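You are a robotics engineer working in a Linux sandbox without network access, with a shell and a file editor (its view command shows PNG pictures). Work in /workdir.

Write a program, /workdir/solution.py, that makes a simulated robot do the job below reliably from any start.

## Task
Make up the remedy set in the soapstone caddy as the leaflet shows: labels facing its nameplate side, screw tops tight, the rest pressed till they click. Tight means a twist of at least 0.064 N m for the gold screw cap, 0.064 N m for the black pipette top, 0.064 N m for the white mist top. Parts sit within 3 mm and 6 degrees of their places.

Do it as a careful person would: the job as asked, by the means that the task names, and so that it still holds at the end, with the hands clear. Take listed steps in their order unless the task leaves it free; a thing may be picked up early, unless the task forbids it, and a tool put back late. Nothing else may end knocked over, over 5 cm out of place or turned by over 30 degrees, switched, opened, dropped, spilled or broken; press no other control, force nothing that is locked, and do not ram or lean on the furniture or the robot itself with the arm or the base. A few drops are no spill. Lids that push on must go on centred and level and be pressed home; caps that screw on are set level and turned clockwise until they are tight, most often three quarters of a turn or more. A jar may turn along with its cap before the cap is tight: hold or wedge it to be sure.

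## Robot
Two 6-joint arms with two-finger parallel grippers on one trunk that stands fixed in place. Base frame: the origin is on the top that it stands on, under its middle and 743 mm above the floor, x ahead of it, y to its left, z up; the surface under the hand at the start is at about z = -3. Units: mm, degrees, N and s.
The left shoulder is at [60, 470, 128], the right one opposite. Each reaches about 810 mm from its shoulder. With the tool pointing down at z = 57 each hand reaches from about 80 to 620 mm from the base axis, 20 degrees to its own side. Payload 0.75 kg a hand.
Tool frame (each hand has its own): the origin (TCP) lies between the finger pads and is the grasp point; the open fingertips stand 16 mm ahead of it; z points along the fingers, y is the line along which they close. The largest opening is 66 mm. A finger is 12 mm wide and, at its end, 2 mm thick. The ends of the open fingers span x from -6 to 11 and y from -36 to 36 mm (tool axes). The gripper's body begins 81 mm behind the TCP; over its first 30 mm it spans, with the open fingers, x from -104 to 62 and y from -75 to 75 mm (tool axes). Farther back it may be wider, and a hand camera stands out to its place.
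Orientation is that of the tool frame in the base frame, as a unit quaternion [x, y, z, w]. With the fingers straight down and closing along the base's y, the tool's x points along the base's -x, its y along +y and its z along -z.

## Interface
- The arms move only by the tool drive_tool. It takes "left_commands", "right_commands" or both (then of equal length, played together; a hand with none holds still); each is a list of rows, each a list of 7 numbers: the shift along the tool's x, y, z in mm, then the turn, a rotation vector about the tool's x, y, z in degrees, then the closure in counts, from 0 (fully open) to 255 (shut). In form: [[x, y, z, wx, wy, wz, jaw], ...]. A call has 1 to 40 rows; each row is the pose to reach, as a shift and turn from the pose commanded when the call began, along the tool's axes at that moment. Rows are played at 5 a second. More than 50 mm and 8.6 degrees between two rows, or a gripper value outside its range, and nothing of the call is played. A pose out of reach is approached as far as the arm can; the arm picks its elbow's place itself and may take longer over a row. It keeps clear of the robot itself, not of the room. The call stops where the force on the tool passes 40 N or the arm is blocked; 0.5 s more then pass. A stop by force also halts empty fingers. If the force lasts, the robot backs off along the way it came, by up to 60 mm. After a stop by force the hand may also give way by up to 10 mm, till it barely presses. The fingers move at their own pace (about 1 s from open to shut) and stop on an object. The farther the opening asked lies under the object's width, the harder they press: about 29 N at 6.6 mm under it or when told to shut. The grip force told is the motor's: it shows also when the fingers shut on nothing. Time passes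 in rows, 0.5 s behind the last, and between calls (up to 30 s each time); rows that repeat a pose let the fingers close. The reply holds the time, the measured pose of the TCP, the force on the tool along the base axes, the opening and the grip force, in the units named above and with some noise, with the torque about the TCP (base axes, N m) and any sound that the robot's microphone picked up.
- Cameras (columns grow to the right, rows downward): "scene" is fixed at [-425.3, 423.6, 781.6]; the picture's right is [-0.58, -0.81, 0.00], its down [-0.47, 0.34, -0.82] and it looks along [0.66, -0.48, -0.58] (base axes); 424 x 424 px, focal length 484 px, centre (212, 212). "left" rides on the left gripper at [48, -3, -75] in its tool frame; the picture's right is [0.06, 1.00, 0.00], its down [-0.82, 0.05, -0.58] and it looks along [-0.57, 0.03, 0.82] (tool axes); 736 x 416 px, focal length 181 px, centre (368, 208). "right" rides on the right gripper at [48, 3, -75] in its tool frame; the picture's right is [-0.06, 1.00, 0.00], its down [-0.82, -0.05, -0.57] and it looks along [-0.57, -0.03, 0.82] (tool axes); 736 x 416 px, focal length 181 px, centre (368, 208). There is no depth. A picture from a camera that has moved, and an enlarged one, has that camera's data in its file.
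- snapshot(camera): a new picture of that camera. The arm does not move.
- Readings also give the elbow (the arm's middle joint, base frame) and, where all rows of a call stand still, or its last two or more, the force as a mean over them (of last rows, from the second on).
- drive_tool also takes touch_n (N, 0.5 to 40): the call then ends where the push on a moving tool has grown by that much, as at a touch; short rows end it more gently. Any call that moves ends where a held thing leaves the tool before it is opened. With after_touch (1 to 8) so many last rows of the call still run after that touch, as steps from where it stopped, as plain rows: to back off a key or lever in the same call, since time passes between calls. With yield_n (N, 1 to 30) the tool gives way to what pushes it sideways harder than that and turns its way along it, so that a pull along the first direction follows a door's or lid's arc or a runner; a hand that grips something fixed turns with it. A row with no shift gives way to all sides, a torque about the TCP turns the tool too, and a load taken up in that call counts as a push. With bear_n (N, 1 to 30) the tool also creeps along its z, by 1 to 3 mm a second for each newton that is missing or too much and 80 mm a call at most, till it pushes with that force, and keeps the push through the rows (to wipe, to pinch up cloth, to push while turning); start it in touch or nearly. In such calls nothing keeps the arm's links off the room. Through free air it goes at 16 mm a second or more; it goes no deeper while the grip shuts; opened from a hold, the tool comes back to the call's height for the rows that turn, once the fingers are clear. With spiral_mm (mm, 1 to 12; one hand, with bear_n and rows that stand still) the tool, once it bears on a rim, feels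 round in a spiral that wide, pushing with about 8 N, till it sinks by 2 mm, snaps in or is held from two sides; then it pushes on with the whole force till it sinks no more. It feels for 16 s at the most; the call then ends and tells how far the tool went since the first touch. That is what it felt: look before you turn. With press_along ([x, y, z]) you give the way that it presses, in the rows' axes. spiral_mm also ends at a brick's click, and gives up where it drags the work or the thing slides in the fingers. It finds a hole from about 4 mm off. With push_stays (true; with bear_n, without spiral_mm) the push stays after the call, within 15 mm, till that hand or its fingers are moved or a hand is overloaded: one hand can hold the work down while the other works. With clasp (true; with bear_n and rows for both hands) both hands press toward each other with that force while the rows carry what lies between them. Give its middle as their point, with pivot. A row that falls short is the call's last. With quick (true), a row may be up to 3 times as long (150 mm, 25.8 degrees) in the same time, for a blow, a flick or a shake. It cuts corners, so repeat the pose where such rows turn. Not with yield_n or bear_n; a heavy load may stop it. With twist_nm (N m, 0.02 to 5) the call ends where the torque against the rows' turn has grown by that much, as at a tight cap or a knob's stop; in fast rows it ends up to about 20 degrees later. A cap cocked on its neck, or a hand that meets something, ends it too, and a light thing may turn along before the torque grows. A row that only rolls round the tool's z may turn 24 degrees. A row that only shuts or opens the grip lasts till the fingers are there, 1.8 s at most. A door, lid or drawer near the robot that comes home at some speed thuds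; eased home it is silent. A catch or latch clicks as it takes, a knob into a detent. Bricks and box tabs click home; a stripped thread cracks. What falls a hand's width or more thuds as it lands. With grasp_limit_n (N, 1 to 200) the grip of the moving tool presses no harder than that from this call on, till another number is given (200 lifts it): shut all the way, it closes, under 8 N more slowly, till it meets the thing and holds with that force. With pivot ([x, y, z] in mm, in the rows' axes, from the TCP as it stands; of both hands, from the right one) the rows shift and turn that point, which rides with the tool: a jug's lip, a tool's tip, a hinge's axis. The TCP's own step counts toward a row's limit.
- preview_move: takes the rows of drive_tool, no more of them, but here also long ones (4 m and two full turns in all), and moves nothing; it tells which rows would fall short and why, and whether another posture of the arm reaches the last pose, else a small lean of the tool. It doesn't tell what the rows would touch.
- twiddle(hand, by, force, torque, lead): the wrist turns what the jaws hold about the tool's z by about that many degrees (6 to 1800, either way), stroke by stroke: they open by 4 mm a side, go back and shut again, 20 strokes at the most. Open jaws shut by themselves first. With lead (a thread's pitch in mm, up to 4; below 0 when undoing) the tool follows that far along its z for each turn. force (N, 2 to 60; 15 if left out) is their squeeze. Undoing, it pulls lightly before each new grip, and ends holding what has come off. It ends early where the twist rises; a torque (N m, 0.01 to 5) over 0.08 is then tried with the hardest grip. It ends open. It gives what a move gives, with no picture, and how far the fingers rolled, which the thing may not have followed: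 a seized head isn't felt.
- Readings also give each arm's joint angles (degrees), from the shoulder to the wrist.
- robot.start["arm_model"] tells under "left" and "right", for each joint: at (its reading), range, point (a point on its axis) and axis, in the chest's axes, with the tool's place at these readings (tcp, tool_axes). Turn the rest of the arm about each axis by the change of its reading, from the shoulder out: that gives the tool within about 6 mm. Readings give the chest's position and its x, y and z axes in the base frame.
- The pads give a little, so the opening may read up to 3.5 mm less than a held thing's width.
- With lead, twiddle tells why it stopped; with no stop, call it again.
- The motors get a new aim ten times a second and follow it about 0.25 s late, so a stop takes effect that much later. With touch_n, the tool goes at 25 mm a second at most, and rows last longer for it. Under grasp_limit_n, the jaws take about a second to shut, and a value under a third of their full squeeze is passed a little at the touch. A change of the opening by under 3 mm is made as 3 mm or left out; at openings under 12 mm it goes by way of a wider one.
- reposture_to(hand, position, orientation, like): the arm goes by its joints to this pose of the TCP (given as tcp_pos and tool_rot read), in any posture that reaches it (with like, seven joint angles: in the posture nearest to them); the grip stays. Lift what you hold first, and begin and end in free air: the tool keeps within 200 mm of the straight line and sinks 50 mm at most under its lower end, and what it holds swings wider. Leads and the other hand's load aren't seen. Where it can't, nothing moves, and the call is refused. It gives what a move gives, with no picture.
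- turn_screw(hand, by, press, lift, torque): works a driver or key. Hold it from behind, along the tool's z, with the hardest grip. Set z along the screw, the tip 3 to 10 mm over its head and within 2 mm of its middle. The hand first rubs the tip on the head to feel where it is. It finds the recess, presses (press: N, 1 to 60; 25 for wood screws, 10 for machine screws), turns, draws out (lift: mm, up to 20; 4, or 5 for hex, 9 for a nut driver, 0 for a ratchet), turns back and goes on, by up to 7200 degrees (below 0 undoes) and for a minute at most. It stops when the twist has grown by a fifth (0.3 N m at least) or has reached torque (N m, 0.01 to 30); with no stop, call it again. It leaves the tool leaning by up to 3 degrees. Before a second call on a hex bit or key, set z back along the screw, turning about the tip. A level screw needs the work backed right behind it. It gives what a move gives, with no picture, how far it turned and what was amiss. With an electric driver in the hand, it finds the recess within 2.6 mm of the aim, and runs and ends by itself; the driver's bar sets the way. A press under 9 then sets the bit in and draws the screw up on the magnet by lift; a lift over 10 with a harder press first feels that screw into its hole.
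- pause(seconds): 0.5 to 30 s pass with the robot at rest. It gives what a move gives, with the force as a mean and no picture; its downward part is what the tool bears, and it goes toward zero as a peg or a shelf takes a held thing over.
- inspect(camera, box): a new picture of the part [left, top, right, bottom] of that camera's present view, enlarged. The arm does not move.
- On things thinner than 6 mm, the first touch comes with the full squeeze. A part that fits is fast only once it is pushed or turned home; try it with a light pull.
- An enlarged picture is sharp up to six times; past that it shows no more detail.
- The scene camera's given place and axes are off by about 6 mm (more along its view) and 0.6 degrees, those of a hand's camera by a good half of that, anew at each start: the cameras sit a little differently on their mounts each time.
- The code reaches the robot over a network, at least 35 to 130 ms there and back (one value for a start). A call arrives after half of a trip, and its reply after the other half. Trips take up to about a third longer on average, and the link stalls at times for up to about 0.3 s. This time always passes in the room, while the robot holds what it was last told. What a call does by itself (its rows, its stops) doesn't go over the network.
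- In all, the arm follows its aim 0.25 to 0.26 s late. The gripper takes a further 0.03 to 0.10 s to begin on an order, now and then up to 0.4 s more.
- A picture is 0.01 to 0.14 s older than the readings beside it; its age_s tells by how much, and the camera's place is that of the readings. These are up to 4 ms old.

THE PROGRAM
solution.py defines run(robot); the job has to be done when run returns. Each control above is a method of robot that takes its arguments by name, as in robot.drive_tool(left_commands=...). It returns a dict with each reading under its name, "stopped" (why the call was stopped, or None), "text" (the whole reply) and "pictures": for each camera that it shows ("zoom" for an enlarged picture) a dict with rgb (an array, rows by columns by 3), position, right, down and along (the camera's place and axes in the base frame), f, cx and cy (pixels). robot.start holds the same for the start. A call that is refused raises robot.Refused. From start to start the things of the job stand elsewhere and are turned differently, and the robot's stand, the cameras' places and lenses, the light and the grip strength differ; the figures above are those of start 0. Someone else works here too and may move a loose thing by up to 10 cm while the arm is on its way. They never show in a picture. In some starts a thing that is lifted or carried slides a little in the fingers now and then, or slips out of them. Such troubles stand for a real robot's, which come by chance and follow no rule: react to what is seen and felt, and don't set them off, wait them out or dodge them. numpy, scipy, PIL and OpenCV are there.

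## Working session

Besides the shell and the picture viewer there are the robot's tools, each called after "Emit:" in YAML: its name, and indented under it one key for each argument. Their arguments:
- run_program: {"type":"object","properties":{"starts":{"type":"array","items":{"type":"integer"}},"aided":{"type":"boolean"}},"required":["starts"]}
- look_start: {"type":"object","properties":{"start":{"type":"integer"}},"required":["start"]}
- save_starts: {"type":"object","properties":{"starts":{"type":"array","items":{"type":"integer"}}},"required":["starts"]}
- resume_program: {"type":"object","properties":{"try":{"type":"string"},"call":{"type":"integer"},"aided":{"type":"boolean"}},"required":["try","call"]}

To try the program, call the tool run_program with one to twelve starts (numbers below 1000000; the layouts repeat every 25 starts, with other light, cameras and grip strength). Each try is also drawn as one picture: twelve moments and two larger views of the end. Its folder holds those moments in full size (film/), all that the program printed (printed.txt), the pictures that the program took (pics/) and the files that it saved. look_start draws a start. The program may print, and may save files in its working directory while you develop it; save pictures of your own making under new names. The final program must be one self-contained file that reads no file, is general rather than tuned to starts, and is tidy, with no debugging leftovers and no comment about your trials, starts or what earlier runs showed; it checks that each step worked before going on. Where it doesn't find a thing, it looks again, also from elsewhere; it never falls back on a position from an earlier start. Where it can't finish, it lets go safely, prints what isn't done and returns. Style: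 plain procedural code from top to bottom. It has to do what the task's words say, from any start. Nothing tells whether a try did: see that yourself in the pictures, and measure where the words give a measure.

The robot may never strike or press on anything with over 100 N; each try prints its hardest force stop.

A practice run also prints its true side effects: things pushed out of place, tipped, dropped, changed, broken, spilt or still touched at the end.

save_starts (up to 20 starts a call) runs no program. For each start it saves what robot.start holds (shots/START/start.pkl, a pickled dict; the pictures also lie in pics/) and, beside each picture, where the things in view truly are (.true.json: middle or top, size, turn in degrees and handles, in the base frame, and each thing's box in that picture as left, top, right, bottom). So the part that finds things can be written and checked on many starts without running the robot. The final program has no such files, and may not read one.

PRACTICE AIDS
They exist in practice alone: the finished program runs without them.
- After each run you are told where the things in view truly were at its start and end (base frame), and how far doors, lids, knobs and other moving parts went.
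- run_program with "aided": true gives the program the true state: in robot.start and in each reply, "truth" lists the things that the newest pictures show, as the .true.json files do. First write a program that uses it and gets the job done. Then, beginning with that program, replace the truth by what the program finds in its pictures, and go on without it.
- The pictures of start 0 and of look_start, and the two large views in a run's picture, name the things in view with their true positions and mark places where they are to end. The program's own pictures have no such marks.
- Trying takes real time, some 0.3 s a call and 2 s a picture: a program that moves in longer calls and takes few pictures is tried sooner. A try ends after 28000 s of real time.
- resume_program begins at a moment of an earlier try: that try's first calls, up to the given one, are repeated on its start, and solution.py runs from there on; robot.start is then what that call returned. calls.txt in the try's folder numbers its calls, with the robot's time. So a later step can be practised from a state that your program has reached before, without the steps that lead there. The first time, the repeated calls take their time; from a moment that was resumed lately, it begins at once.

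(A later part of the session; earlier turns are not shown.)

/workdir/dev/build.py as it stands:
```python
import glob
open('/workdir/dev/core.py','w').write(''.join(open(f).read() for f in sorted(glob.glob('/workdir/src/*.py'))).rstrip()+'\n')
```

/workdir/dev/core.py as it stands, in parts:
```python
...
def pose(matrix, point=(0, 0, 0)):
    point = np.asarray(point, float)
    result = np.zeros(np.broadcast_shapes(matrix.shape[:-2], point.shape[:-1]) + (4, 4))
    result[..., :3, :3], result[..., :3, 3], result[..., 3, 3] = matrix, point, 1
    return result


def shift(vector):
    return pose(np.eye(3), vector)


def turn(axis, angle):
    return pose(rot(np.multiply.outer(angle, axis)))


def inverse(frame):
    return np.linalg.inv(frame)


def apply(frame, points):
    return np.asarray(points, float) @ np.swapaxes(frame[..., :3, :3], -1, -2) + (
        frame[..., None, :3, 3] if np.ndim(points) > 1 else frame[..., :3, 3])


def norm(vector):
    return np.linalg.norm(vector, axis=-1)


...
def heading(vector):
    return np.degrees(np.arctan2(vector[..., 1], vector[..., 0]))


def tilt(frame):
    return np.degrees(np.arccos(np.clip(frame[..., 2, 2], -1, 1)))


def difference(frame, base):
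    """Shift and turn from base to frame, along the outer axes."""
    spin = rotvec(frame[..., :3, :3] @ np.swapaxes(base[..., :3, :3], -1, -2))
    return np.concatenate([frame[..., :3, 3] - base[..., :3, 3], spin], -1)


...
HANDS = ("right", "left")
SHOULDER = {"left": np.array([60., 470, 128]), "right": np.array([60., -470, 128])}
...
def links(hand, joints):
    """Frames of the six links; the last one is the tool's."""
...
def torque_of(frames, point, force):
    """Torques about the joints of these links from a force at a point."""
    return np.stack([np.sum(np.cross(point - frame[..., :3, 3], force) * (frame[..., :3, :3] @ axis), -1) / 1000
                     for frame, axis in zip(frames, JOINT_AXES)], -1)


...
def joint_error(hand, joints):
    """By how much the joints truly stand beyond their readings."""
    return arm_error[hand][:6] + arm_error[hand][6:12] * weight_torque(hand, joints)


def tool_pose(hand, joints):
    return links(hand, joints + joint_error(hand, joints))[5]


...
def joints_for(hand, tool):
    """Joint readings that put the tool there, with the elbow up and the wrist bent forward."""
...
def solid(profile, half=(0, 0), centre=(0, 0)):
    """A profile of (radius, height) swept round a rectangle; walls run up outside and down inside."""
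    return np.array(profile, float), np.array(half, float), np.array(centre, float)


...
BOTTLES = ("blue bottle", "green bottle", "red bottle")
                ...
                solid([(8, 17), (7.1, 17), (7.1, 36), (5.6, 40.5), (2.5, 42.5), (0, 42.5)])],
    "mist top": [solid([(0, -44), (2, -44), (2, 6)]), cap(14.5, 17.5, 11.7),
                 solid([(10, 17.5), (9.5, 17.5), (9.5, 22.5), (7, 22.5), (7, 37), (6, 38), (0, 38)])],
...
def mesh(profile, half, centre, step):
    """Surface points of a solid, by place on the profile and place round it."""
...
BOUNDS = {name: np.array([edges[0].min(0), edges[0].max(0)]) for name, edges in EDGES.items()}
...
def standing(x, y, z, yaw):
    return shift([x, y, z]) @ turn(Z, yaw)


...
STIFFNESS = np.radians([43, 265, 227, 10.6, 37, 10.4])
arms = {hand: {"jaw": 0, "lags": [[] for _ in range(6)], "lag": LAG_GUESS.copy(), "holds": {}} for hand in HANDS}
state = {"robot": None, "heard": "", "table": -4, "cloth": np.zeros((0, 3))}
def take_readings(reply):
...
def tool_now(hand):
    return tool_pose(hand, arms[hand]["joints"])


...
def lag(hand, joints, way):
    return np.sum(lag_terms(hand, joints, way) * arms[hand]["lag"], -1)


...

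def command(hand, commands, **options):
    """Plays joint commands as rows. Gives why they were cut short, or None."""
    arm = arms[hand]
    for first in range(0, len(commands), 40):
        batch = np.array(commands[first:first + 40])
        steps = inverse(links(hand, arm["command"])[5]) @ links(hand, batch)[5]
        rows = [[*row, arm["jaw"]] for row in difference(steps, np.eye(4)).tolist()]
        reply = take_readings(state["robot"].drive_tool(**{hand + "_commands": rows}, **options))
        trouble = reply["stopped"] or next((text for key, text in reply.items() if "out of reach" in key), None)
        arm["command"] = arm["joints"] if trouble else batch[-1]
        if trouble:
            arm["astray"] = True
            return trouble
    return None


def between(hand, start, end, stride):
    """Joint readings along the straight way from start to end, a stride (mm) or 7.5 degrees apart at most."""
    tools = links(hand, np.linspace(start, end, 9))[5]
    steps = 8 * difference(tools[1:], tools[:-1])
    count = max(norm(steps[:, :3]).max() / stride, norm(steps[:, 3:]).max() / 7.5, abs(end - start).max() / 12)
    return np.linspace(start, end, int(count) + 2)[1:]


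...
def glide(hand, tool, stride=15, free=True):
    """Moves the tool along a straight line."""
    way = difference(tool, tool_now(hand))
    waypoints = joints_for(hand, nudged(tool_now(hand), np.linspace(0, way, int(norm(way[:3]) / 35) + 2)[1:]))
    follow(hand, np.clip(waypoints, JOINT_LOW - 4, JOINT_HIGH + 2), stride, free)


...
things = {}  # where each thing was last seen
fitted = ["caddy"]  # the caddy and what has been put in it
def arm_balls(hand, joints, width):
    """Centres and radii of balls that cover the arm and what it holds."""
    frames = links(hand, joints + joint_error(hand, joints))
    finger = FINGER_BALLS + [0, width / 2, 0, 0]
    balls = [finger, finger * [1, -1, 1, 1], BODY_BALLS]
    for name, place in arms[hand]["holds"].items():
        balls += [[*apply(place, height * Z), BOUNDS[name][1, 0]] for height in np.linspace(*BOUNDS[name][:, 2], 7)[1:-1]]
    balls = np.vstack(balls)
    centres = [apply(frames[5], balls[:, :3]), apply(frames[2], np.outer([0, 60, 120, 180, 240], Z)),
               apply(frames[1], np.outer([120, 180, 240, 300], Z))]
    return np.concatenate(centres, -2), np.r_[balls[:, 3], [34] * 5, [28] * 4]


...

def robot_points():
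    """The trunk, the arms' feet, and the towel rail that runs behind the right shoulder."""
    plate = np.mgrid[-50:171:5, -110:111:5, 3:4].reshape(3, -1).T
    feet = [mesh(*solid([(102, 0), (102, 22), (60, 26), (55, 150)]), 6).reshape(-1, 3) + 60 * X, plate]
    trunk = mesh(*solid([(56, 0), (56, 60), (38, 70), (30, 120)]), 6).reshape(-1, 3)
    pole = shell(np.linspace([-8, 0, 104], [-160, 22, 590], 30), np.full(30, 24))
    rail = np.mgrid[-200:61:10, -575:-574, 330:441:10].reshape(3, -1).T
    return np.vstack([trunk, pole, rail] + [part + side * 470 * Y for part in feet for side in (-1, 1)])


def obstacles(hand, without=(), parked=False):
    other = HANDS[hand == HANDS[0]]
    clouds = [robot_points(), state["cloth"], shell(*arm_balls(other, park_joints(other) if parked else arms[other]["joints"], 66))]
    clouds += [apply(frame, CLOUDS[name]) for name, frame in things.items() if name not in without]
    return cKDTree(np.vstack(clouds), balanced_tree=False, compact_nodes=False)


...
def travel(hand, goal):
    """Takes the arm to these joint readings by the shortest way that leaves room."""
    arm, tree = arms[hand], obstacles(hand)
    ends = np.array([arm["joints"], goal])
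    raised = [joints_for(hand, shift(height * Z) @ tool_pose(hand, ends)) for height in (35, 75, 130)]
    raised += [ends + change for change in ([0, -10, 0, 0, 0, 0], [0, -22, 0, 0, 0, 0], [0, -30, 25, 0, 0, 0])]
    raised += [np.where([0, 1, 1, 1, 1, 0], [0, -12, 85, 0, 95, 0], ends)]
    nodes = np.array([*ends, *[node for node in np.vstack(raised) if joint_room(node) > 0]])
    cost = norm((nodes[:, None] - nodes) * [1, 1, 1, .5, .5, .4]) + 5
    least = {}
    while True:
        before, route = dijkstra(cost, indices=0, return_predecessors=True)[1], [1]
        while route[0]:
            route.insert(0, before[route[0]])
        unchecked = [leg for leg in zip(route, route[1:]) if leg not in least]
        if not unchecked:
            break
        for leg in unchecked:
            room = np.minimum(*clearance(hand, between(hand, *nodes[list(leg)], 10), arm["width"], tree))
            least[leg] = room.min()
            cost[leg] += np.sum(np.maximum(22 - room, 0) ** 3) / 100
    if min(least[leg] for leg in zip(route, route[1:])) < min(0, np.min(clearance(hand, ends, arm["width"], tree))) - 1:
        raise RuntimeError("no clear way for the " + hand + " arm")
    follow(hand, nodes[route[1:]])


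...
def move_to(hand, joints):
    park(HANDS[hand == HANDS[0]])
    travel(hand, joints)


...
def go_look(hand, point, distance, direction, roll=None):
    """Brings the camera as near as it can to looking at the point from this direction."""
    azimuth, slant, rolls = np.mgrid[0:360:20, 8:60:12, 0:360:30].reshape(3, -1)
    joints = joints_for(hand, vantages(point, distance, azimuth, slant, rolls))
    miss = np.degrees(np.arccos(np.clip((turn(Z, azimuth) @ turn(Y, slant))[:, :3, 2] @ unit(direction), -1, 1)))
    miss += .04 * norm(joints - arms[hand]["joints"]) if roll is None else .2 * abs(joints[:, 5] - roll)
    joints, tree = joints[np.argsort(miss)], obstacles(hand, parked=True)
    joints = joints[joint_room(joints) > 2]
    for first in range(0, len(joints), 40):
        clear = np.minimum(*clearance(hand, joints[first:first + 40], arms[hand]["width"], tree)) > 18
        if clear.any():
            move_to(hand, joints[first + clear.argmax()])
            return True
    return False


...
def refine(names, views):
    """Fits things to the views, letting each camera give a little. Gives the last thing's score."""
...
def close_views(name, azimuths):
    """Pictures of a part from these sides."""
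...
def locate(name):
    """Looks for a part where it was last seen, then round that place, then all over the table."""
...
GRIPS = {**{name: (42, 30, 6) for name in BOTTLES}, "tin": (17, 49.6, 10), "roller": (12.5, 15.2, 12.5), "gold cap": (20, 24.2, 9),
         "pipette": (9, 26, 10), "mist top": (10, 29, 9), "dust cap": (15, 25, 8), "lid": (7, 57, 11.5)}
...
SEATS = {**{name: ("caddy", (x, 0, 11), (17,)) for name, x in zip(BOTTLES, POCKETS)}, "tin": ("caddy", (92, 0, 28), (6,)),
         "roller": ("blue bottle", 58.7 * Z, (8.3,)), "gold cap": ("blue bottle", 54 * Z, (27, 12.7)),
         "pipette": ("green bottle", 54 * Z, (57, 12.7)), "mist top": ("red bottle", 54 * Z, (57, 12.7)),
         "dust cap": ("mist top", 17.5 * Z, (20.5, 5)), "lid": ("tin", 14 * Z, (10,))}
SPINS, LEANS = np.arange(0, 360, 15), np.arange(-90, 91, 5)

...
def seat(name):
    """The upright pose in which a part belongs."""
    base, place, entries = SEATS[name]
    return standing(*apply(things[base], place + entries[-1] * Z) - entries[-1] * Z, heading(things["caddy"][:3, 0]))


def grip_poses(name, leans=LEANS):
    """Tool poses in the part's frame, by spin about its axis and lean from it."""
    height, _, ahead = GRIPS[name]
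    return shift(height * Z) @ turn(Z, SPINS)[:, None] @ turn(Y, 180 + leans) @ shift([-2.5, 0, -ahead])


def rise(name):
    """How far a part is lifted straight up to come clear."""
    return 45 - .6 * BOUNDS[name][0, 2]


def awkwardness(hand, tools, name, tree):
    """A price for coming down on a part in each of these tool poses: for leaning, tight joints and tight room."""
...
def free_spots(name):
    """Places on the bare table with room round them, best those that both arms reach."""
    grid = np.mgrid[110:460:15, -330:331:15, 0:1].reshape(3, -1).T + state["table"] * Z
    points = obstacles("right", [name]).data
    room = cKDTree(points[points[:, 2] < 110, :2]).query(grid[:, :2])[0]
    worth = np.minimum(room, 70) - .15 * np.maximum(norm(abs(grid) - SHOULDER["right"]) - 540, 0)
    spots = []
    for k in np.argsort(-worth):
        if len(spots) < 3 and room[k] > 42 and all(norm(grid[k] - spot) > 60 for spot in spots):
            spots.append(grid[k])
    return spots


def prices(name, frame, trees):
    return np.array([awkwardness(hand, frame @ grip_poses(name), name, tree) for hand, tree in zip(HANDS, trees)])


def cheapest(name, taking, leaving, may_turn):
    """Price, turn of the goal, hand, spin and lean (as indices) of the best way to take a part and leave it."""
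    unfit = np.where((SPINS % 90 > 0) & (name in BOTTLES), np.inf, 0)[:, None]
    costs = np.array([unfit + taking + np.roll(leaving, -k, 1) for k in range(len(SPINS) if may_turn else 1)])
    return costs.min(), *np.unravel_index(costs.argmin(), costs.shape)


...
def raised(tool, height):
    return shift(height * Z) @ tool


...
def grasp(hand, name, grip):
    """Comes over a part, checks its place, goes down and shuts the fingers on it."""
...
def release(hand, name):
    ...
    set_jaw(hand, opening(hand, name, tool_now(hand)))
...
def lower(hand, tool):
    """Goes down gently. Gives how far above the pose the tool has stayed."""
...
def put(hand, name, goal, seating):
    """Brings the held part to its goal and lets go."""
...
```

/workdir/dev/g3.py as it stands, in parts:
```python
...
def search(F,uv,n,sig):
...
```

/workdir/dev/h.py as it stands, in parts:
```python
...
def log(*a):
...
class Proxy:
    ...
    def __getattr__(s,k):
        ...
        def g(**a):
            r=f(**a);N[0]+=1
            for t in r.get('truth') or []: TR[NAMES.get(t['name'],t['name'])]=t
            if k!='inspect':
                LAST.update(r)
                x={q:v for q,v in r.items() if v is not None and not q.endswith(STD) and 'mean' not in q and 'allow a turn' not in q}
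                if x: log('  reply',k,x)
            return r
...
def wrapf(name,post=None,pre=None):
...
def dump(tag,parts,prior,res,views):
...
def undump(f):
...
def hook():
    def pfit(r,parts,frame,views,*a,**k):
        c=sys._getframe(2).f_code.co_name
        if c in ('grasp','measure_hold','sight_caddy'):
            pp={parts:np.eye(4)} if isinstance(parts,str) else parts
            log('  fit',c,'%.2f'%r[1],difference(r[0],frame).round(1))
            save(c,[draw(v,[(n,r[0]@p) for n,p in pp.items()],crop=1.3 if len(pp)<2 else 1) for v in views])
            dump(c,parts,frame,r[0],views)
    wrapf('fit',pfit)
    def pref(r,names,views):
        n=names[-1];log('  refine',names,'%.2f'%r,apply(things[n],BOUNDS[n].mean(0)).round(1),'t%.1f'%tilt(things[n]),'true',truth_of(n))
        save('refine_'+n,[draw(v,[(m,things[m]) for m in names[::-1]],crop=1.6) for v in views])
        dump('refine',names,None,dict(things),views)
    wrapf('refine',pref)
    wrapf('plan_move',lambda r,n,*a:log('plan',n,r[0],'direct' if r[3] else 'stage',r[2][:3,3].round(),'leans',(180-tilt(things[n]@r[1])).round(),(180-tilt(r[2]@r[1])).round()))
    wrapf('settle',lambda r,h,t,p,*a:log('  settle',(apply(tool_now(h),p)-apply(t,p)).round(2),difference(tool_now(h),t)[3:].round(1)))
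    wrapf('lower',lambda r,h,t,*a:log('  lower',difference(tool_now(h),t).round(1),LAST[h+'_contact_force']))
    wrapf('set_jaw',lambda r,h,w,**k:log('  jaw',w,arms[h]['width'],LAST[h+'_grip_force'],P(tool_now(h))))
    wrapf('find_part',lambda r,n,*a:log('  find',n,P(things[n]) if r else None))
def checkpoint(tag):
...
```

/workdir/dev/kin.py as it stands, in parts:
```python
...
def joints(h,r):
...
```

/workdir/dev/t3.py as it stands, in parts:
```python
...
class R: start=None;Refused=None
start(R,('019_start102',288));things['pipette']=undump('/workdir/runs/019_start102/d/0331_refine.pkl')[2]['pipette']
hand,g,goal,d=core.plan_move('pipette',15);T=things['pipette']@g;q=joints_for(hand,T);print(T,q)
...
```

```bash
cd /workdir/dev; cat > ed.py <<'E'
def sub(f,*pairs):
    import glob
    p=glob.glob('/workdir/src/%s*.py'%f)[0] if len(f)<3 else f;s=open(p).read()
    for a,b in zip(pairs[::2],pairs[1::2]):
        assert a in s,(f,a)
        s=s.replace(a,b)
    open(p,'w').write(s)
def func(name,text):
    import glob,re
    for p in glob.glob('/workdir/src/*.py'):
        s=open(p).read();m=re.search(r'^def %s\(.*?\n\n\n'%name,s,re.S|re.M)
        if m:
            open(p,'w').write(s[:m.start()]+(text.strip('\n')+'\n\n\n' if text else '')+s[m.end():]);return
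    raise KeyError(name)
E
python3 - <<'E'
from ed import *
sub('e','''def command(hand, commands, **options):''','''def rows_for(hand, commands):
    steps = inverse(links(hand, arms[hand]["command"])[5]) @ links(hand, commands)[5]
    return {hand + "_commands": [[*row, arms[hand]["jaw"]] for row in difference(steps, np.eye(4)).tolist()]}


def allowed(hand, joints):
    """Asks whether the robot lets the arm go there."""
    path = np.linspace(arms[hand]["command"], joints - lag(hand, joints, 0), 5)[1:]
    path[:-1, 1] -= 15
    return "fall short" not in state["robot"].preview_move(**rows_for(hand, path))["text"]


def command(hand, commands, **options):''','''        steps = inverse(links(hand, arm["command"])[5]) @ links(hand, batch)[5]
        rows = [[*row, arm["jaw"]] for row in difference(steps, np.eye(4)).tolist()]
        reply = take_readings(state["robot"].drive_tool(**{hand + "_commands": rows}, **options))''','''        reply = take_readings(state["robot"].drive_tool(**rows_for(hand, batch), **options))''')
sub('f','def robot_points():','def robot_points(margin):','mesh(*solid([(102, 0), (102, 22), (60, 26), (55, 150)]), 6)','mesh(*solid(np.add([(102, 0), (102, 22), (60, 26), (55, 128)], margin)), 6)',
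'def obstacles(hand, without=(), parked=False):','def obstacles(hand, without=(), parked=False, margin=0):','[robot_points(), ','[robot_points(margin), ','arms[hand], obstacles(hand)','arms[hand], obstacles(hand, margin=22)',
'[120, 180, 240, 300]','[180, 240, 300]','[28] * 4','[28] * 3')
sub('g','obstacles(hand, parked=True)','obstacles(hand, parked=True, margin=22)','''        if clear.any():
            move_to(hand, joints[first + clear.argmax()])
            return True''','''        for choice in joints[first:first + 40][clear]:
            if allowed(hand, choice):
                move_to(hand, choice)
                return True''')
func('plan_move','''
def stopovers(name):
    """Poses on the bare table in which a part can be left for a new grip."""
    start = things[name]
    for spot in free_spots(name):
        if name not in ("roller", "pipette", "mist top"):
            yield shift(spot)
        for yaw in range(90, 271, 45) if tilt(start) > 45 else ():
            laid = turn(Z, yaw) @ turn(Y, 90 - tilt(start)) @ turn(Z, -heading(start[:3, 2])) @ pose(start[:3, :3])
            yield shift(spot + BOUNDS[name][1, 0] * Z) @ laid @ shift(-BOUNDS[name].mean(0))


def plan_move(name):
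    """The hand, grip and goal that bring a part to its seat, or to a place and pose from which that is easier."""
    if name not in BOTTLES:
        things[name] = standing(*things[name][:3, 3], heading(things[name][:3, 2])) @ turn(Y, tilt(things[name]))
    trees = [obstacles(hand, [name], parked=True) for hand in HANDS]
    taking, seating = prices(name, things[name], trees), prices(name, seat(name), trees)
    stops = [(stop, prices(name, stop, trees)) for stop in stopovers(name)]
    while True:
        options = [(*cheapest(name, taking, seating, name not in BOTTLES), seat(name), True)]
        for stop, there in stops:
            price, *choice = cheapest(name, taking, there, tilt(stop) < 45)
            onward = cheapest(name, np.roll(there, -choice[0], 1), seating, name not in BOTTLES)[0]
            options.append((price + min(onward, 400) + 10, *choice, stop, False))
        price, yaw, arm, spin, lean, goal, direct = min(options, key=lambda option: option[0])
        if price == np.inf:
            raise RuntimeError("there is no room to grip the " + name)
        hand, grip = HANDS[arm], grip_poses(name)[spin, lean]
        if allowed(hand, joints_for(hand, things[name] @ grip)):
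            return hand, grip, goal @ turn(Z, SPINS[yaw]), direct
        taking[arm, spin, lean] = np.inf
''')
sub('i','''    worth = np.minimum(room, 70)''','''    room = np.minimum(room, norm(abs(grid[:, :2]) - SHOULDER["left"][:2]) - 200)
    worth = np.minimum(room, 70)''')
sub('/workdir/dev/h.py',"if k!='inspect':","if k not in ('inspect','preview_move'):","    wrapf('find_part'","    wrapf('overlook',lambda r,h:dump('overlook',h,None,dict(things),r))\n    wrapf('allowed',lambda r,h,q:r or log('  not allowed',q.round()))\n    wrapf('find_part'")
E
python3 build.py; cat > ../solution.py <<'E'
import sys; sys.path.insert(0,'/workdir/dev')
import h
from h import *
def run(robot):
    robot=start(robot,('019_start102',288));c=core
    things['pipette']=undump('/workdir/runs/019_start102/d/0331_refine.pkl')[2]['pipette']
    for n in ('pipette','mist top','lid'):
      b=SEATS[n][0];c.locate(b);log('BASE',difference(things[b],seat(b)).round(1))
      for k in range(3):
        try:
            c.locate(n);hand,grip,goal,direct=c.plan_move(n);c.grasp(hand,n,grip);c.glide(hand,raised(tool_now(hand),rise(n)));checkpoint('lifted');c.put(hand,n,goal,direct)
            if direct:
                c.refine([b,n],close_views(n,(130,230)));log('RESULT',n,difference(things[n],seat(n)).round(1));fitted.append(n);checkpoint(n);break
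        except RuntimeError as e:
            log('ERR',e);return
E
```

```text
(no output)
```

Emit:
resume_program:
  try: "019_start102"
  call: 288
  aided: true

```text
start 102: the program ran to its end; ended at 638 s after 22 calls; force stops 0; side effects: none; picture: runs/021_start102/film.png
truly, at the start (base frame, mm): soapstone caddy middle [299.0, -76.0, 12.0], turned -71.0 degrees; blue square bottle middle [350.0, 281.0, 36.0], turned -91.0 degrees; green square bottle middle [312.0, 127.0, 36.0], turned -105.0 degrees; red square bottle middle [269.0, 271.0, 36.0], turned 57.0 degrees; open balm tin middle [268.0, 213.0, 15.0], turned -91.0 degrees; roller ball insert middle [164.0, -346.0, 2.0], turned -104.0 degrees; gold screw cap middle [271.0, -262.0, 15.0], turned -161.0 degrees; black pipette top middle [244.0, -511.0, 11.0], turned -129.0 degrees; white mist top middle [313.0, -352.0, 54.0], turned -94.0 degrees; red dust cap middle [497.0, -345.0, 8.0], turned 61.0 degrees; orange tin lid middle [64.0, -172.0, 1.0], turned -31.0 degrees; leaflet middle [529.0, -45.0, 127.0], turned -97.0 degrees; bottle board middle [308.0, 212.0, -1.0], turned -91.0 degrees; cap holder middle [271.0, -349.0, 26.0], turned -94.0 degrees; purple cloth middle [540.0, 321.0, 13.0], its own corners [[572.0, 358.0, -3.0], [604.0, 234.0, -5.0], [530.0, 346.0, 35.0], [505.0, 423.0, -5.0]], 27% lying open; yellow t-shirt middle [322.0, 475.0, 29.0], its own corners (two of the hem, then the upper outer ends) [[261.0, 476.0, -4.0], [319.0, 478.0, -4.0], [350.0, 380.0, -4.0], [283.0, 548.0, -4.0]], the middle of its top edge [404.0, 455.0, -4.0], 19% lying open
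truly, at the end (base frame, mm): soapstone caddy middle [299.0, -76.0, 12.0], turned -71.0 degrees; blue square bottle middle [268.0, 15.0, 39.0], turned -71.0 degrees; green square bottle middle [288.0, -42.0, 39.0], turned -72.0 degrees; red square bottle middle [306.0, -99.0, 39.0], turned -72.0 degrees; open balm tin middle [328.0, -164.0, 35.0], turned 114.0 degrees; roller ball insert middle [268.0, 15.0, 77.0], turned 40.0 degrees; gold screw cap middle [271.0, -262.0, 15.0], turned -161.0 degrees; black pipette top middle [244.0, -511.0, 11.0], turned -129.0 degrees; white mist top middle [313.0, -352.0, 54.0], turned -94.0 degrees; red dust cap middle [497.0, -345.0, 8.0], turned 61.0 degrees; orange tin lid middle [64.0, -172.0, 1.0], turned -31.0 degrees; cap holder middle [271.0, -349.0, 26.0], turned -94.0 degrees; yellow t-shirt middle [322.0, 475.0, 29.0], its own corners (two of the hem, then the upper outer ends) [[261.0, 476.0, -4.0], [319.0, 478.0, -4.0], [350.0, 380.0, -4.0], [283.0, 548.0, -4.0]], the middle of its top edge [404.0, 455.0, -4.0], 19% lying open; bottle board middle [308.0, 212.0, -1.0], turned -91.0 degrees; purple cloth middle [540.0, 321.0, 13.0], its own corners [[572.0, 358.0, -3.0], [604.0, 234.0, -5.0], [530.0, 346.0, 35.0], [505.0, 423.0, -5.0]], 27% lying open
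```

```bash
cd /workdir/runs; cat 021*/log.txt | cut -c1-170
```

```text
295   refine ['green bottle'] 0.62 [284.7 -43.2  38.1] t0.0 true ([288.0, -42.0, 39.0], -72.0, 0)
295 BASE [ 1.1 -0.6 -1.2  0.  -0.  -0.7]
301   refine ['pipette'] 0.56 [ 241.5 -511.6   10.7] t105.8 true ([244.0, -511.0, 11.0], -129.0, 106)
302   not allowed [-23. -28. 162.  16.  31. -41.]
303   not allowed [-28. -30. 165.  26.  29. -53.]
304   not allowed [-33. -32. 168.  38.  27. -69.]
305   not allowed [ -68.  -13.  168.   64.   49. -125.]
306 plan pipette right stage [154. -44.   7.] leans 22.0 15.0
308   fit grasp 0.46 [-0.  -0.3  0.1 -0.  -0.1 -0.1]
310   reply drive_tool {'right hand out of reach, approached as far as the arm can': "row 2 (row 2: the arm would meet the robot's body; short by 5.0 mm and 0.0 degrees)"
310 ERR row 2 (row 2: the arm would meet the robot's body; short by 5.0 mm and 0.0 degrees)
```

```bash
cd /workdir/dev; python3 - <<'E'
from ed import *
sub('i','np.arange(-90, 91, 5)','np.arange(-135, 136, 5)')
func('allowed','''
def allowed(hand, joints):
    """Asks whether the robot lets the arm go there, and a little lower."""
    path = np.linspace(arms[hand]["command"], joints_for(hand, shift(-7 * Z) @ tool_pose(hand, joints)), 5)[1:]
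    path[:-1, 1] -= 15
    return "fall short" not in state["robot"].preview_move(**rows_for(hand, path))["text"]
''')
E
python3 build.py
```

```text
(no output)
```

Emit:
resume_program:
  try: "019_start102"
  call: 288
  aided: true

```text
start 102: the program ran to its end; ended at 862 s after 155 calls; force stops 0; side effects: none; picture: runs/022_start102/film.png
truly, at the start (base frame, mm): soapstone caddy middle [299.0, -76.0, 12.0], turned -71.0 degrees; blue square bottle middle [350.0, 281.0, 36.0], turned -91.0 degrees; green square bottle middle [312.0, 127.0, 36.0], turned -105.0 degrees; red square bottle middle [269.0, 271.0, 36.0], turned 57.0 degrees; open balm tin middle [268.0, 213.0, 15.0], turned -91.0 degrees; roller ball insert middle [164.0, -346.0, 2.0], turned -104.0 degrees; gold screw cap middle [271.0, -262.0, 15.0], turned -161.0 degrees; black pipette top middle [244.0, -511.0, 11.0], turned -129.0 degrees; white mist top middle [313.0, -352.0, 54.0], turned -94.0 degrees; red dust cap middle [497.0, -345.0, 8.0], turned 61.0 degrees; orange tin lid middle [64.0, -172.0, 1.0], turned -31.0 degrees; leaflet middle [529.0, -45.0, 127.0], turned -97.0 degrees; bottle board middle [308.0, 212.0, -1.0], turned -91.0 degrees; cap holder middle [271.0, -349.0, 26.0], turned -94.0 degrees; purple cloth middle [540.0, 321.0, 13.0], its own corners [[572.0, 358.0, -3.0], [604.0, 234.0, -5.0], [530.0, 346.0, 35.0], [505.0, 423.0, -5.0]], 27% lying open; yellow t-shirt middle [322.0, 475.0, 29.0], its own corners (two of the hem, then the upper outer ends) [[261.0, 476.0, -4.0], [319.0, 478.0, -4.0], [350.0, 380.0, -4.0], [283.0, 548.0, -4.0]], the middle of its top edge [404.0, 455.0, -4.0], 19% lying open
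truly, at the end (base frame, mm): soapstone caddy middle [299.0, -76.0, 12.0], turned -71.0 degrees; blue square bottle middle [268.0, 15.0, 39.0], turned -71.0 degrees; green square bottle middle [288.0, -42.0, 39.0], turned -72.0 degrees; red square bottle middle [306.0, -99.0, 39.0], turned -71.0 degrees; open balm tin middle [328.0, -164.0, 35.0], turned 114.0 degrees; roller ball insert middle [268.0, 15.0, 77.0], turned 40.0 degrees; gold screw cap middle [270.0, -259.0, 15.0], turned 90.0 degrees; black pipette top middle [288.0, -42.0, 62.0], turned -175.0 degrees; white mist top middle [306.0, -99.0, 60.0], turned 94.0 degrees; red dust cap middle [497.0, -345.0, 8.0], turned 61.0 degrees; orange tin lid middle [328.0, -164.0, 45.0], turned 33.0 degrees; cap holder middle [271.0, -349.0, 26.0], turned -94.0 degrees; yellow t-shirt middle [322.0, 475.0, 29.0], its own corners (two of the hem, then the upper outer ends) [[261.0, 476.0, -4.0], [319.0, 478.0, -4.0], [350.0, 380.0, -4.0], [283.0, 548.0, -4.0]], the middle of its top edge [404.0, 455.0, -4.0], 19% lying open; leaflet middle [529.0, -45.0, 127.0], turned -97.0 degrees; bottle board middle [308.0, 212.0, -1.0], turned -91.0 degrees; purple cloth middle [540.0, 321.0, 13.0], its own corners [[572.0, 358.0, -3.0], [604.0, 234.0, -5.0], [530.0, 346.0, 35.0], [505.0, 423.0, -5.0]], 27% lying open
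```

```bash
cd /workdir/runs; cat 022*/log.txt | cut -c1-170
```

```text
295   refine ['green bottle'] 0.63 [284.9 -43.5  38.1] t0.1 true ([288.0, -42.0, 39.0], -72.0, 0)
295 BASE [ 1.2 -0.8 -1.1 -0.   0.1 -0.6]
301   refine ['pipette'] 0.57 [ 241.4 -511.5   10.4] t105.9 true ([244.0, -511.0, 11.0], -129.0, 106)
302   not allowed [-17. -21. 156.   5.  38. -26.]
303 plan pipette right stage [154. -44.   7.] leans 1.0 15.0
305   fit grasp 0.48 [-0.1 -0.   0.1  0.  -0.1  0. ]
308   settle [ 0.01  0.77 -0.57] [0.4 0.2 0. ]
309   jaw 0 24.1 28.3 [ 233.5 -511.4   17.2] t179.2
310 CHECKPOINT lifted
312   lower [-0.1 -0.7  1.4 -0.2  0.1  0.3] [2.5, 2.5, 12.1]
313   jaw 40 40.0 0.0 [150.2 -43.5  13.6] t164.9
320   refine ['pipette'] 0.52 [155.  -46.3   6.8] t90.0 true ([158.0, -45.0, 7.0], -135.0, 90)
321 plan pipette right direct [285. -43.  59.] leans 25.0 65.0
323   fit grasp 0.54 [-0.   0.3 -0.1 -0.2 -0.1 -0.2]
325   settle [ 0.48  0.07 -0.3 ] [ 0.2  0.  -0. ]
326   jaw 0 24.1 27.7 [147.4 -37.6  16.6] t154.8
327 CHECKPOINT lifted
330   fit sight_caddy 0.55 [ 0.7 -0.2 -0.6 -0.1  0.1 -0.2]
332   fit measure_hold 0.55 [-0.6  0.1  0.1 -0.1  0.  -0.1]
332   fit measure_hold 0.60 [-1.   0.1  0.4 -0.1 -0.3 -0.3]
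337   settle [-0.06  0.08  0.44] [ 0.2  0.1 -0.1]
338   lower [-0.4  0.2  0.3  0.1  0.2 -0.1] [0.2, 3.3, 4.6]
339   fit measure_hold 0.65 [-0.2  0.   0.2 -0.  -0.3 -0.1]
339   fit measure_hold 0.66 [-0.4  0.   0.4 -0.  -0.4 -0.1]
345   settle [0.07 0.2  1.01] [ 0.8 -0.  -0.3]
346   lower [-0.  -0.9 -0.1  0.3 -0.1 -0.1] [0.1, 1.4, 4.2]
347   lower [ 0.1  1.4  6.2  0.2 -0.5  0.2] [-4.5, -13.5, 10.5]
348   jaw 40 40.2 0.1 [276.8 -45.4  72.4] t114.4
355   refine ['green bottle', 'pipette'] 0.60 [284.5 -42.8  62.5] t0.4 true ([288.0, -42.0, 62.0], -175.0, 0)
355 RESULT pipette [-0.1 -0.1  3.3  0.2  0.4 90.8]
355 CHECKPOINT pipette
361   refine ['red bottle'] 0.64 [ 303.5 -100.    38.6] t0.0 true ([307.0, -99.0, 39.0], -72.0, 0)
361 BASE [-0.  -0.4 -0.3 -0.   0.  -1. ]
367   refine ['mist top'] 0.62 [ 310.1 -352.3   52.8] t0.2 true ([313.0, -352.0, 54.0], -94.0, 0)
368 plan mist top right direct [ 304. -100.   59.] leans 0.0 0.0
370   fit grasp 0.61 [-0.1  0.  -0.  -0.1  0.  -0. ]
372   settle [-0.71  0.11 -0.33] [ 0.  -0.   0.2]
373   jaw 0 26.7 27.7 [ 308.8 -349.7   74.4] t179.7
374 CHECKPOINT lifted
376   fit sight_caddy 0.53 [-0.3 -0.3 -0.8 -0.2  0.1  0.3]
378   fit measure_hold 0.56 [-0.1  0.  -0.4  0.1 -0.2  0. ]
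378   fit measure_hold 0.57 [-0.   0.  -0.5  0.1 -0.3  0. ]
393   settle [ 0.67 -0.18 -0.83] [-0.1 -0.3  0.3]
394   lower [ 0.1 -0.1  0.2 -0.1  0.2 -0.1] [1.6, 2.2, 6.2]
395   fit measure_hold 0.55 [ 0.1  0.  -0.1  0.   0.   0. ]
395   fit measure_hold 0.55 [ 0.1  0.  -0.2  0.  -0.   0. ]
397   settle [0.02 0.04 0.27] [-0. -0. -0.]
398   lower [-0.  -0.3  0.7 -0.  -0.  -0. ] [1.9, 3.4, 5.9]
399   lower [ 0.  -0.5  6.   0.2 -0.2 -0. ] [4.3, 5.4, 18.8]
400   jaw 43 42.8 0.1 [ 304.2 -103.2   79.6] t179.8
407   refine ['red bottle', 'mist top'] 0.59 [ 303.  -100.6   59.4] t0.3 true ([306.0, -99.0, 60.0], 94.0, 0)
407 RESULT mist top [  -0.    -0.2    3.4   -0.3   -0.1 -130.6]
407 CHECKPOINT mist top
413   refine ['tin'] 0.73 [ 325.  -164.7   34.1] t0.2 true ([328.0, -164.0, 35.0], 114.0, 0)
413 BASE [ -0.3  -0.5   0.1   0.2   0.1 -44.1]
419   refine ['lid'] 0.77 [  60.6 -173.3    0.6] t0.2 true ([64.0, -172.0, 1.0], -31.0, 0)
420 plan lid right direct [ 325. -165.   36.] leans 0.0 0.0
422   fit grasp 0.70 [-0.4 -0.2  0.9  0.3 -0.  -0. ]
424   settle [ 0.53  0.11 -0.41] [-0.1 -0.2  0.1]
425   jaw 0 56.1 28.3 [  60.8 -171.    13.7] t179.6
426 CHECKPOINT lifted
428   fit sight_caddy 0.68 [-0.4  0.   0.2  0.1  0.1 -0. ]
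430   fit measure_hold 0.69 [-0.3  0.1  0.1 -0.   0.5  0. ]
430   fit measure_hold 0.68 [-0.3  0.1  0.1 -0.1  0.5  0. ]
433   settle [-0.06 -0.28  0.04] [ 0. -0. -0.]
434   lower [-0.4 -0.5 -0.5 -0.1  0.  -0. ] [2.4, 3.9, 5.1]
435   lower [ 0.3  0.4  4.8  0.3 -0.3 -0. ] [5.6, 4.5, 16.6]
436   jaw 66 65.9 0.1 [ 323.4 -164.1   55.3] t179.5
443   refine ['tin', 'lid'] 0.78 [ 324.4 -164.2   44.5] t0.1 true ([328.0, -164.0, 45.0], 33.0, 0)
443 RESULT lid [-3.9  2.5  4.8  0.1  0.1 46.4]
443 CHECKPOINT lid
```

```bash
cd /workdir; cat > src/k_fasten.py <<'E'
# ---------------------------------------------------------------- pressing and screwing

def grasp_from_above(name, roll):
    """Takes a part that sits in its place with the wrist's axis on its own, near this reading of the last joint."""
    height, _, ahead = GRIPS[name]
    tools = shift(apply(things[name], height * Z) + ahead * Z) @ turn(Z, SPINS)[:, None] @ turn(Y, 180)
    costs = np.array([awkwardness(hand, tools, name, obstacles(hand, [name], parked=True))
                      + .1 * abs(joints_for(hand, tools)[..., 5] - roll) for hand in HANDS])
    arm, spin, _ = np.unravel_index(costs.argmin(), costs.shape)
    grasp(HANDS[arm], name, inverse(things[name]) @ tools[spin, 0])
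    return HANDS[arm]


def bear(hand, joints, force):
    """Aims the soft joints past these readings so that the tool pushes straight down."""
    frames = links(hand, joints + joint_error(hand, joints))
    torque = torque_of(frames, frames[5][:3, 3], -Z)
    aim = joints - lag(hand, joints, np.tanh(force * torque / .3)) + force * torque / STIFFNESS
    return command(hand, [*between(hand, arms[hand]["command"], aim, 3), aim])


E
cd dev; python3 build.py; cat > ../solution.py <<'E'
import sys; sys.path.insert(0,'/workdir/dev')
import h
from h import *
def run(robot):
    robot=start(robot,('022_start102',443));c=core;things['tin']=seat('tin')
    for n in ('roller','lid'):
        b=SEATS[n][0];hand=c.grasp_from_above(n,0);q=arms[hand]['joints'];T=tool_now(hand)
        for F in (4,8,12,16,20,24,28,32,0):
            r=bear(hand,q,F);log(F,r,difference(tool_now(hand),T).round(1),LAST[hand+'_contact_force'])
        c.release(hand,n);c.refine([b,n],close_views(n,(130,230)));log('RESULT',n,difference(things[n],seat(n)).round(1))
    checkpoint('pressed')
    n='mist top';b=SEATS[n][0];hand=c.grasp_from_above(n,-150);q=arms[hand]['joints'];T=tool_now(hand);checkpoint('gripped')
    bear(hand,q,4);a=arms[hand]['command']
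    for k in range(40):
        if a[5]>150: break
        a=a+[0,0,0,0,0,20];r=command(hand,[a-[0,0,0,0,0,10],a,a],twist_nm=.12);log(round(a[5]),r,difference(tool_now(hand),T)[:3].round(1),(arms[hand]['joints']-a)[5].round(2),LAST[hand+'_ft_torque'],arms[hand]['width'])
        if r: break
    c.release(hand,n);c.refine([b,n],close_views(n,(130,230)));log('RESULT',n,difference(things[n],seat(n)).round(1))
    n='pipette';b=SEATS[n][0];hand=c.grasp_from_above(n,0);T=tool_now(hand)
    r=take_readings(robot.twiddle(hand=hand,by=900,torque=.1,lead=3));log(r['text'].split('truth')[0][:900],difference(tool_now(hand),T))
E
```

```text
(no output)
```

Emit:
resume_program:
  try: "022_start102"
  call: 443
  aided: true

```text
start 102: the program ran to its end; ended at 1123 s after 121 calls; force stops 2, the hardest at 40 N; side effects: none; picture: runs/023_start102/film.png
truly, at the start (base frame, mm): soapstone caddy middle [299.0, -76.0, 12.0], turned -71.0 degrees; blue square bottle middle [350.0, 281.0, 36.0], turned -91.0 degrees; green square bottle middle [312.0, 127.0, 36.0], turned -105.0 degrees; red square bottle middle [269.0, 271.0, 36.0], turned 57.0 degrees; open balm tin middle [268.0, 213.0, 15.0], turned -91.0 degrees; roller ball insert middle [164.0, -346.0, 2.0], turned -104.0 degrees; gold screw cap middle [271.0, -262.0, 15.0], turned -161.0 degrees; black pipette top middle [244.0, -511.0, 11.0], turned -129.0 degrees; white mist top middle [313.0, -352.0, 54.0], turned -94.0 degrees; red dust cap middle [497.0, -345.0, 8.0], turned 61.0 degrees; orange tin lid middle [64.0, -172.0, 1.0], turned -31.0 degrees; leaflet middle [529.0, -45.0, 127.0], turned -97.0 degrees; bottle board middle [308.0, 212.0, -1.0], turned -91.0 degrees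; cap holder middle [271.0, -349.0, 26.0], turned -94.0 degrees; purple cloth middle [540.0, 321.0, 13.0], its own corners [[572.0, 358.0, -3.0], [604.0, 234.0, -5.0], [530.0, 346.0, 35.0], [505.0, 423.0, -5.0]], 27% lying open; yellow t-shirt middle [322.0, 475.0, 29.0], its own corners (two of the hem, then the upper outer ends) [[261.0, 476.0, -4.0], [319.0, 478.0, -4.0], [350.0, 380.0, -4.0], [283.0, 548.0, -4.0]], the middle of its top edge [404.0, 455.0, -4.0], 19% lying open
truly, at the end (base frame, mm): soapstone caddy middle [299.0, -76.0, 12.0], turned -71.0 degrees; blue square bottle middle [268.0, 15.0, 39.0], turned -72.0 degrees; green square bottle middle [287.0, -42.0, 39.0], turned -72.0 degrees; red square bottle middle [306.0, -98.0, 39.0], turned -72.0 degrees; roller ball insert middle [268.0, 15.0, 77.0], turned 37.0 degrees; gold screw cap middle [270.0, -259.0, 15.0], turned 90.0 degrees; black pipette top middle [287.0, -42.0, 61.0], turned 37.0 degrees; white mist top middle [306.0, -98.0, 57.0], turned 153.0 degrees; red dust cap middle [497.0, -345.0, 8.0], turned 61.0 degrees; orange tin lid middle [324.0, -162.0, 49.0], turned 34.0 degrees; leaflet middle [529.0, -45.0, 127.0], turned -97.0 degrees; yellow t-shirt middle [322.0, 475.0, 29.0], its own corners (two of the hem, then the upper outer ends) [[261.0, 476.0, -4.0], [319.0, 478.0, -4.0], [350.0, 380.0, -4.0], [283.0, 548.0, -4.0]], the middle of its top edge [404.0, 455.0, -4.0], 19% lying open; bottle board middle [308.0, 212.0, -1.0], turned -91.0 degrees; cap holder middle [271.0, -349.0, 26.0], turned -94.0 degrees; purple cloth middle [540.0, 321.0, 13.0], its own corners [[572.0, 358.0, -3.0], [604.0, 234.0, -5.0], [530.0, 346.0, 35.0], [505.0, 423.0, -5.0]], 27% lying open
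```

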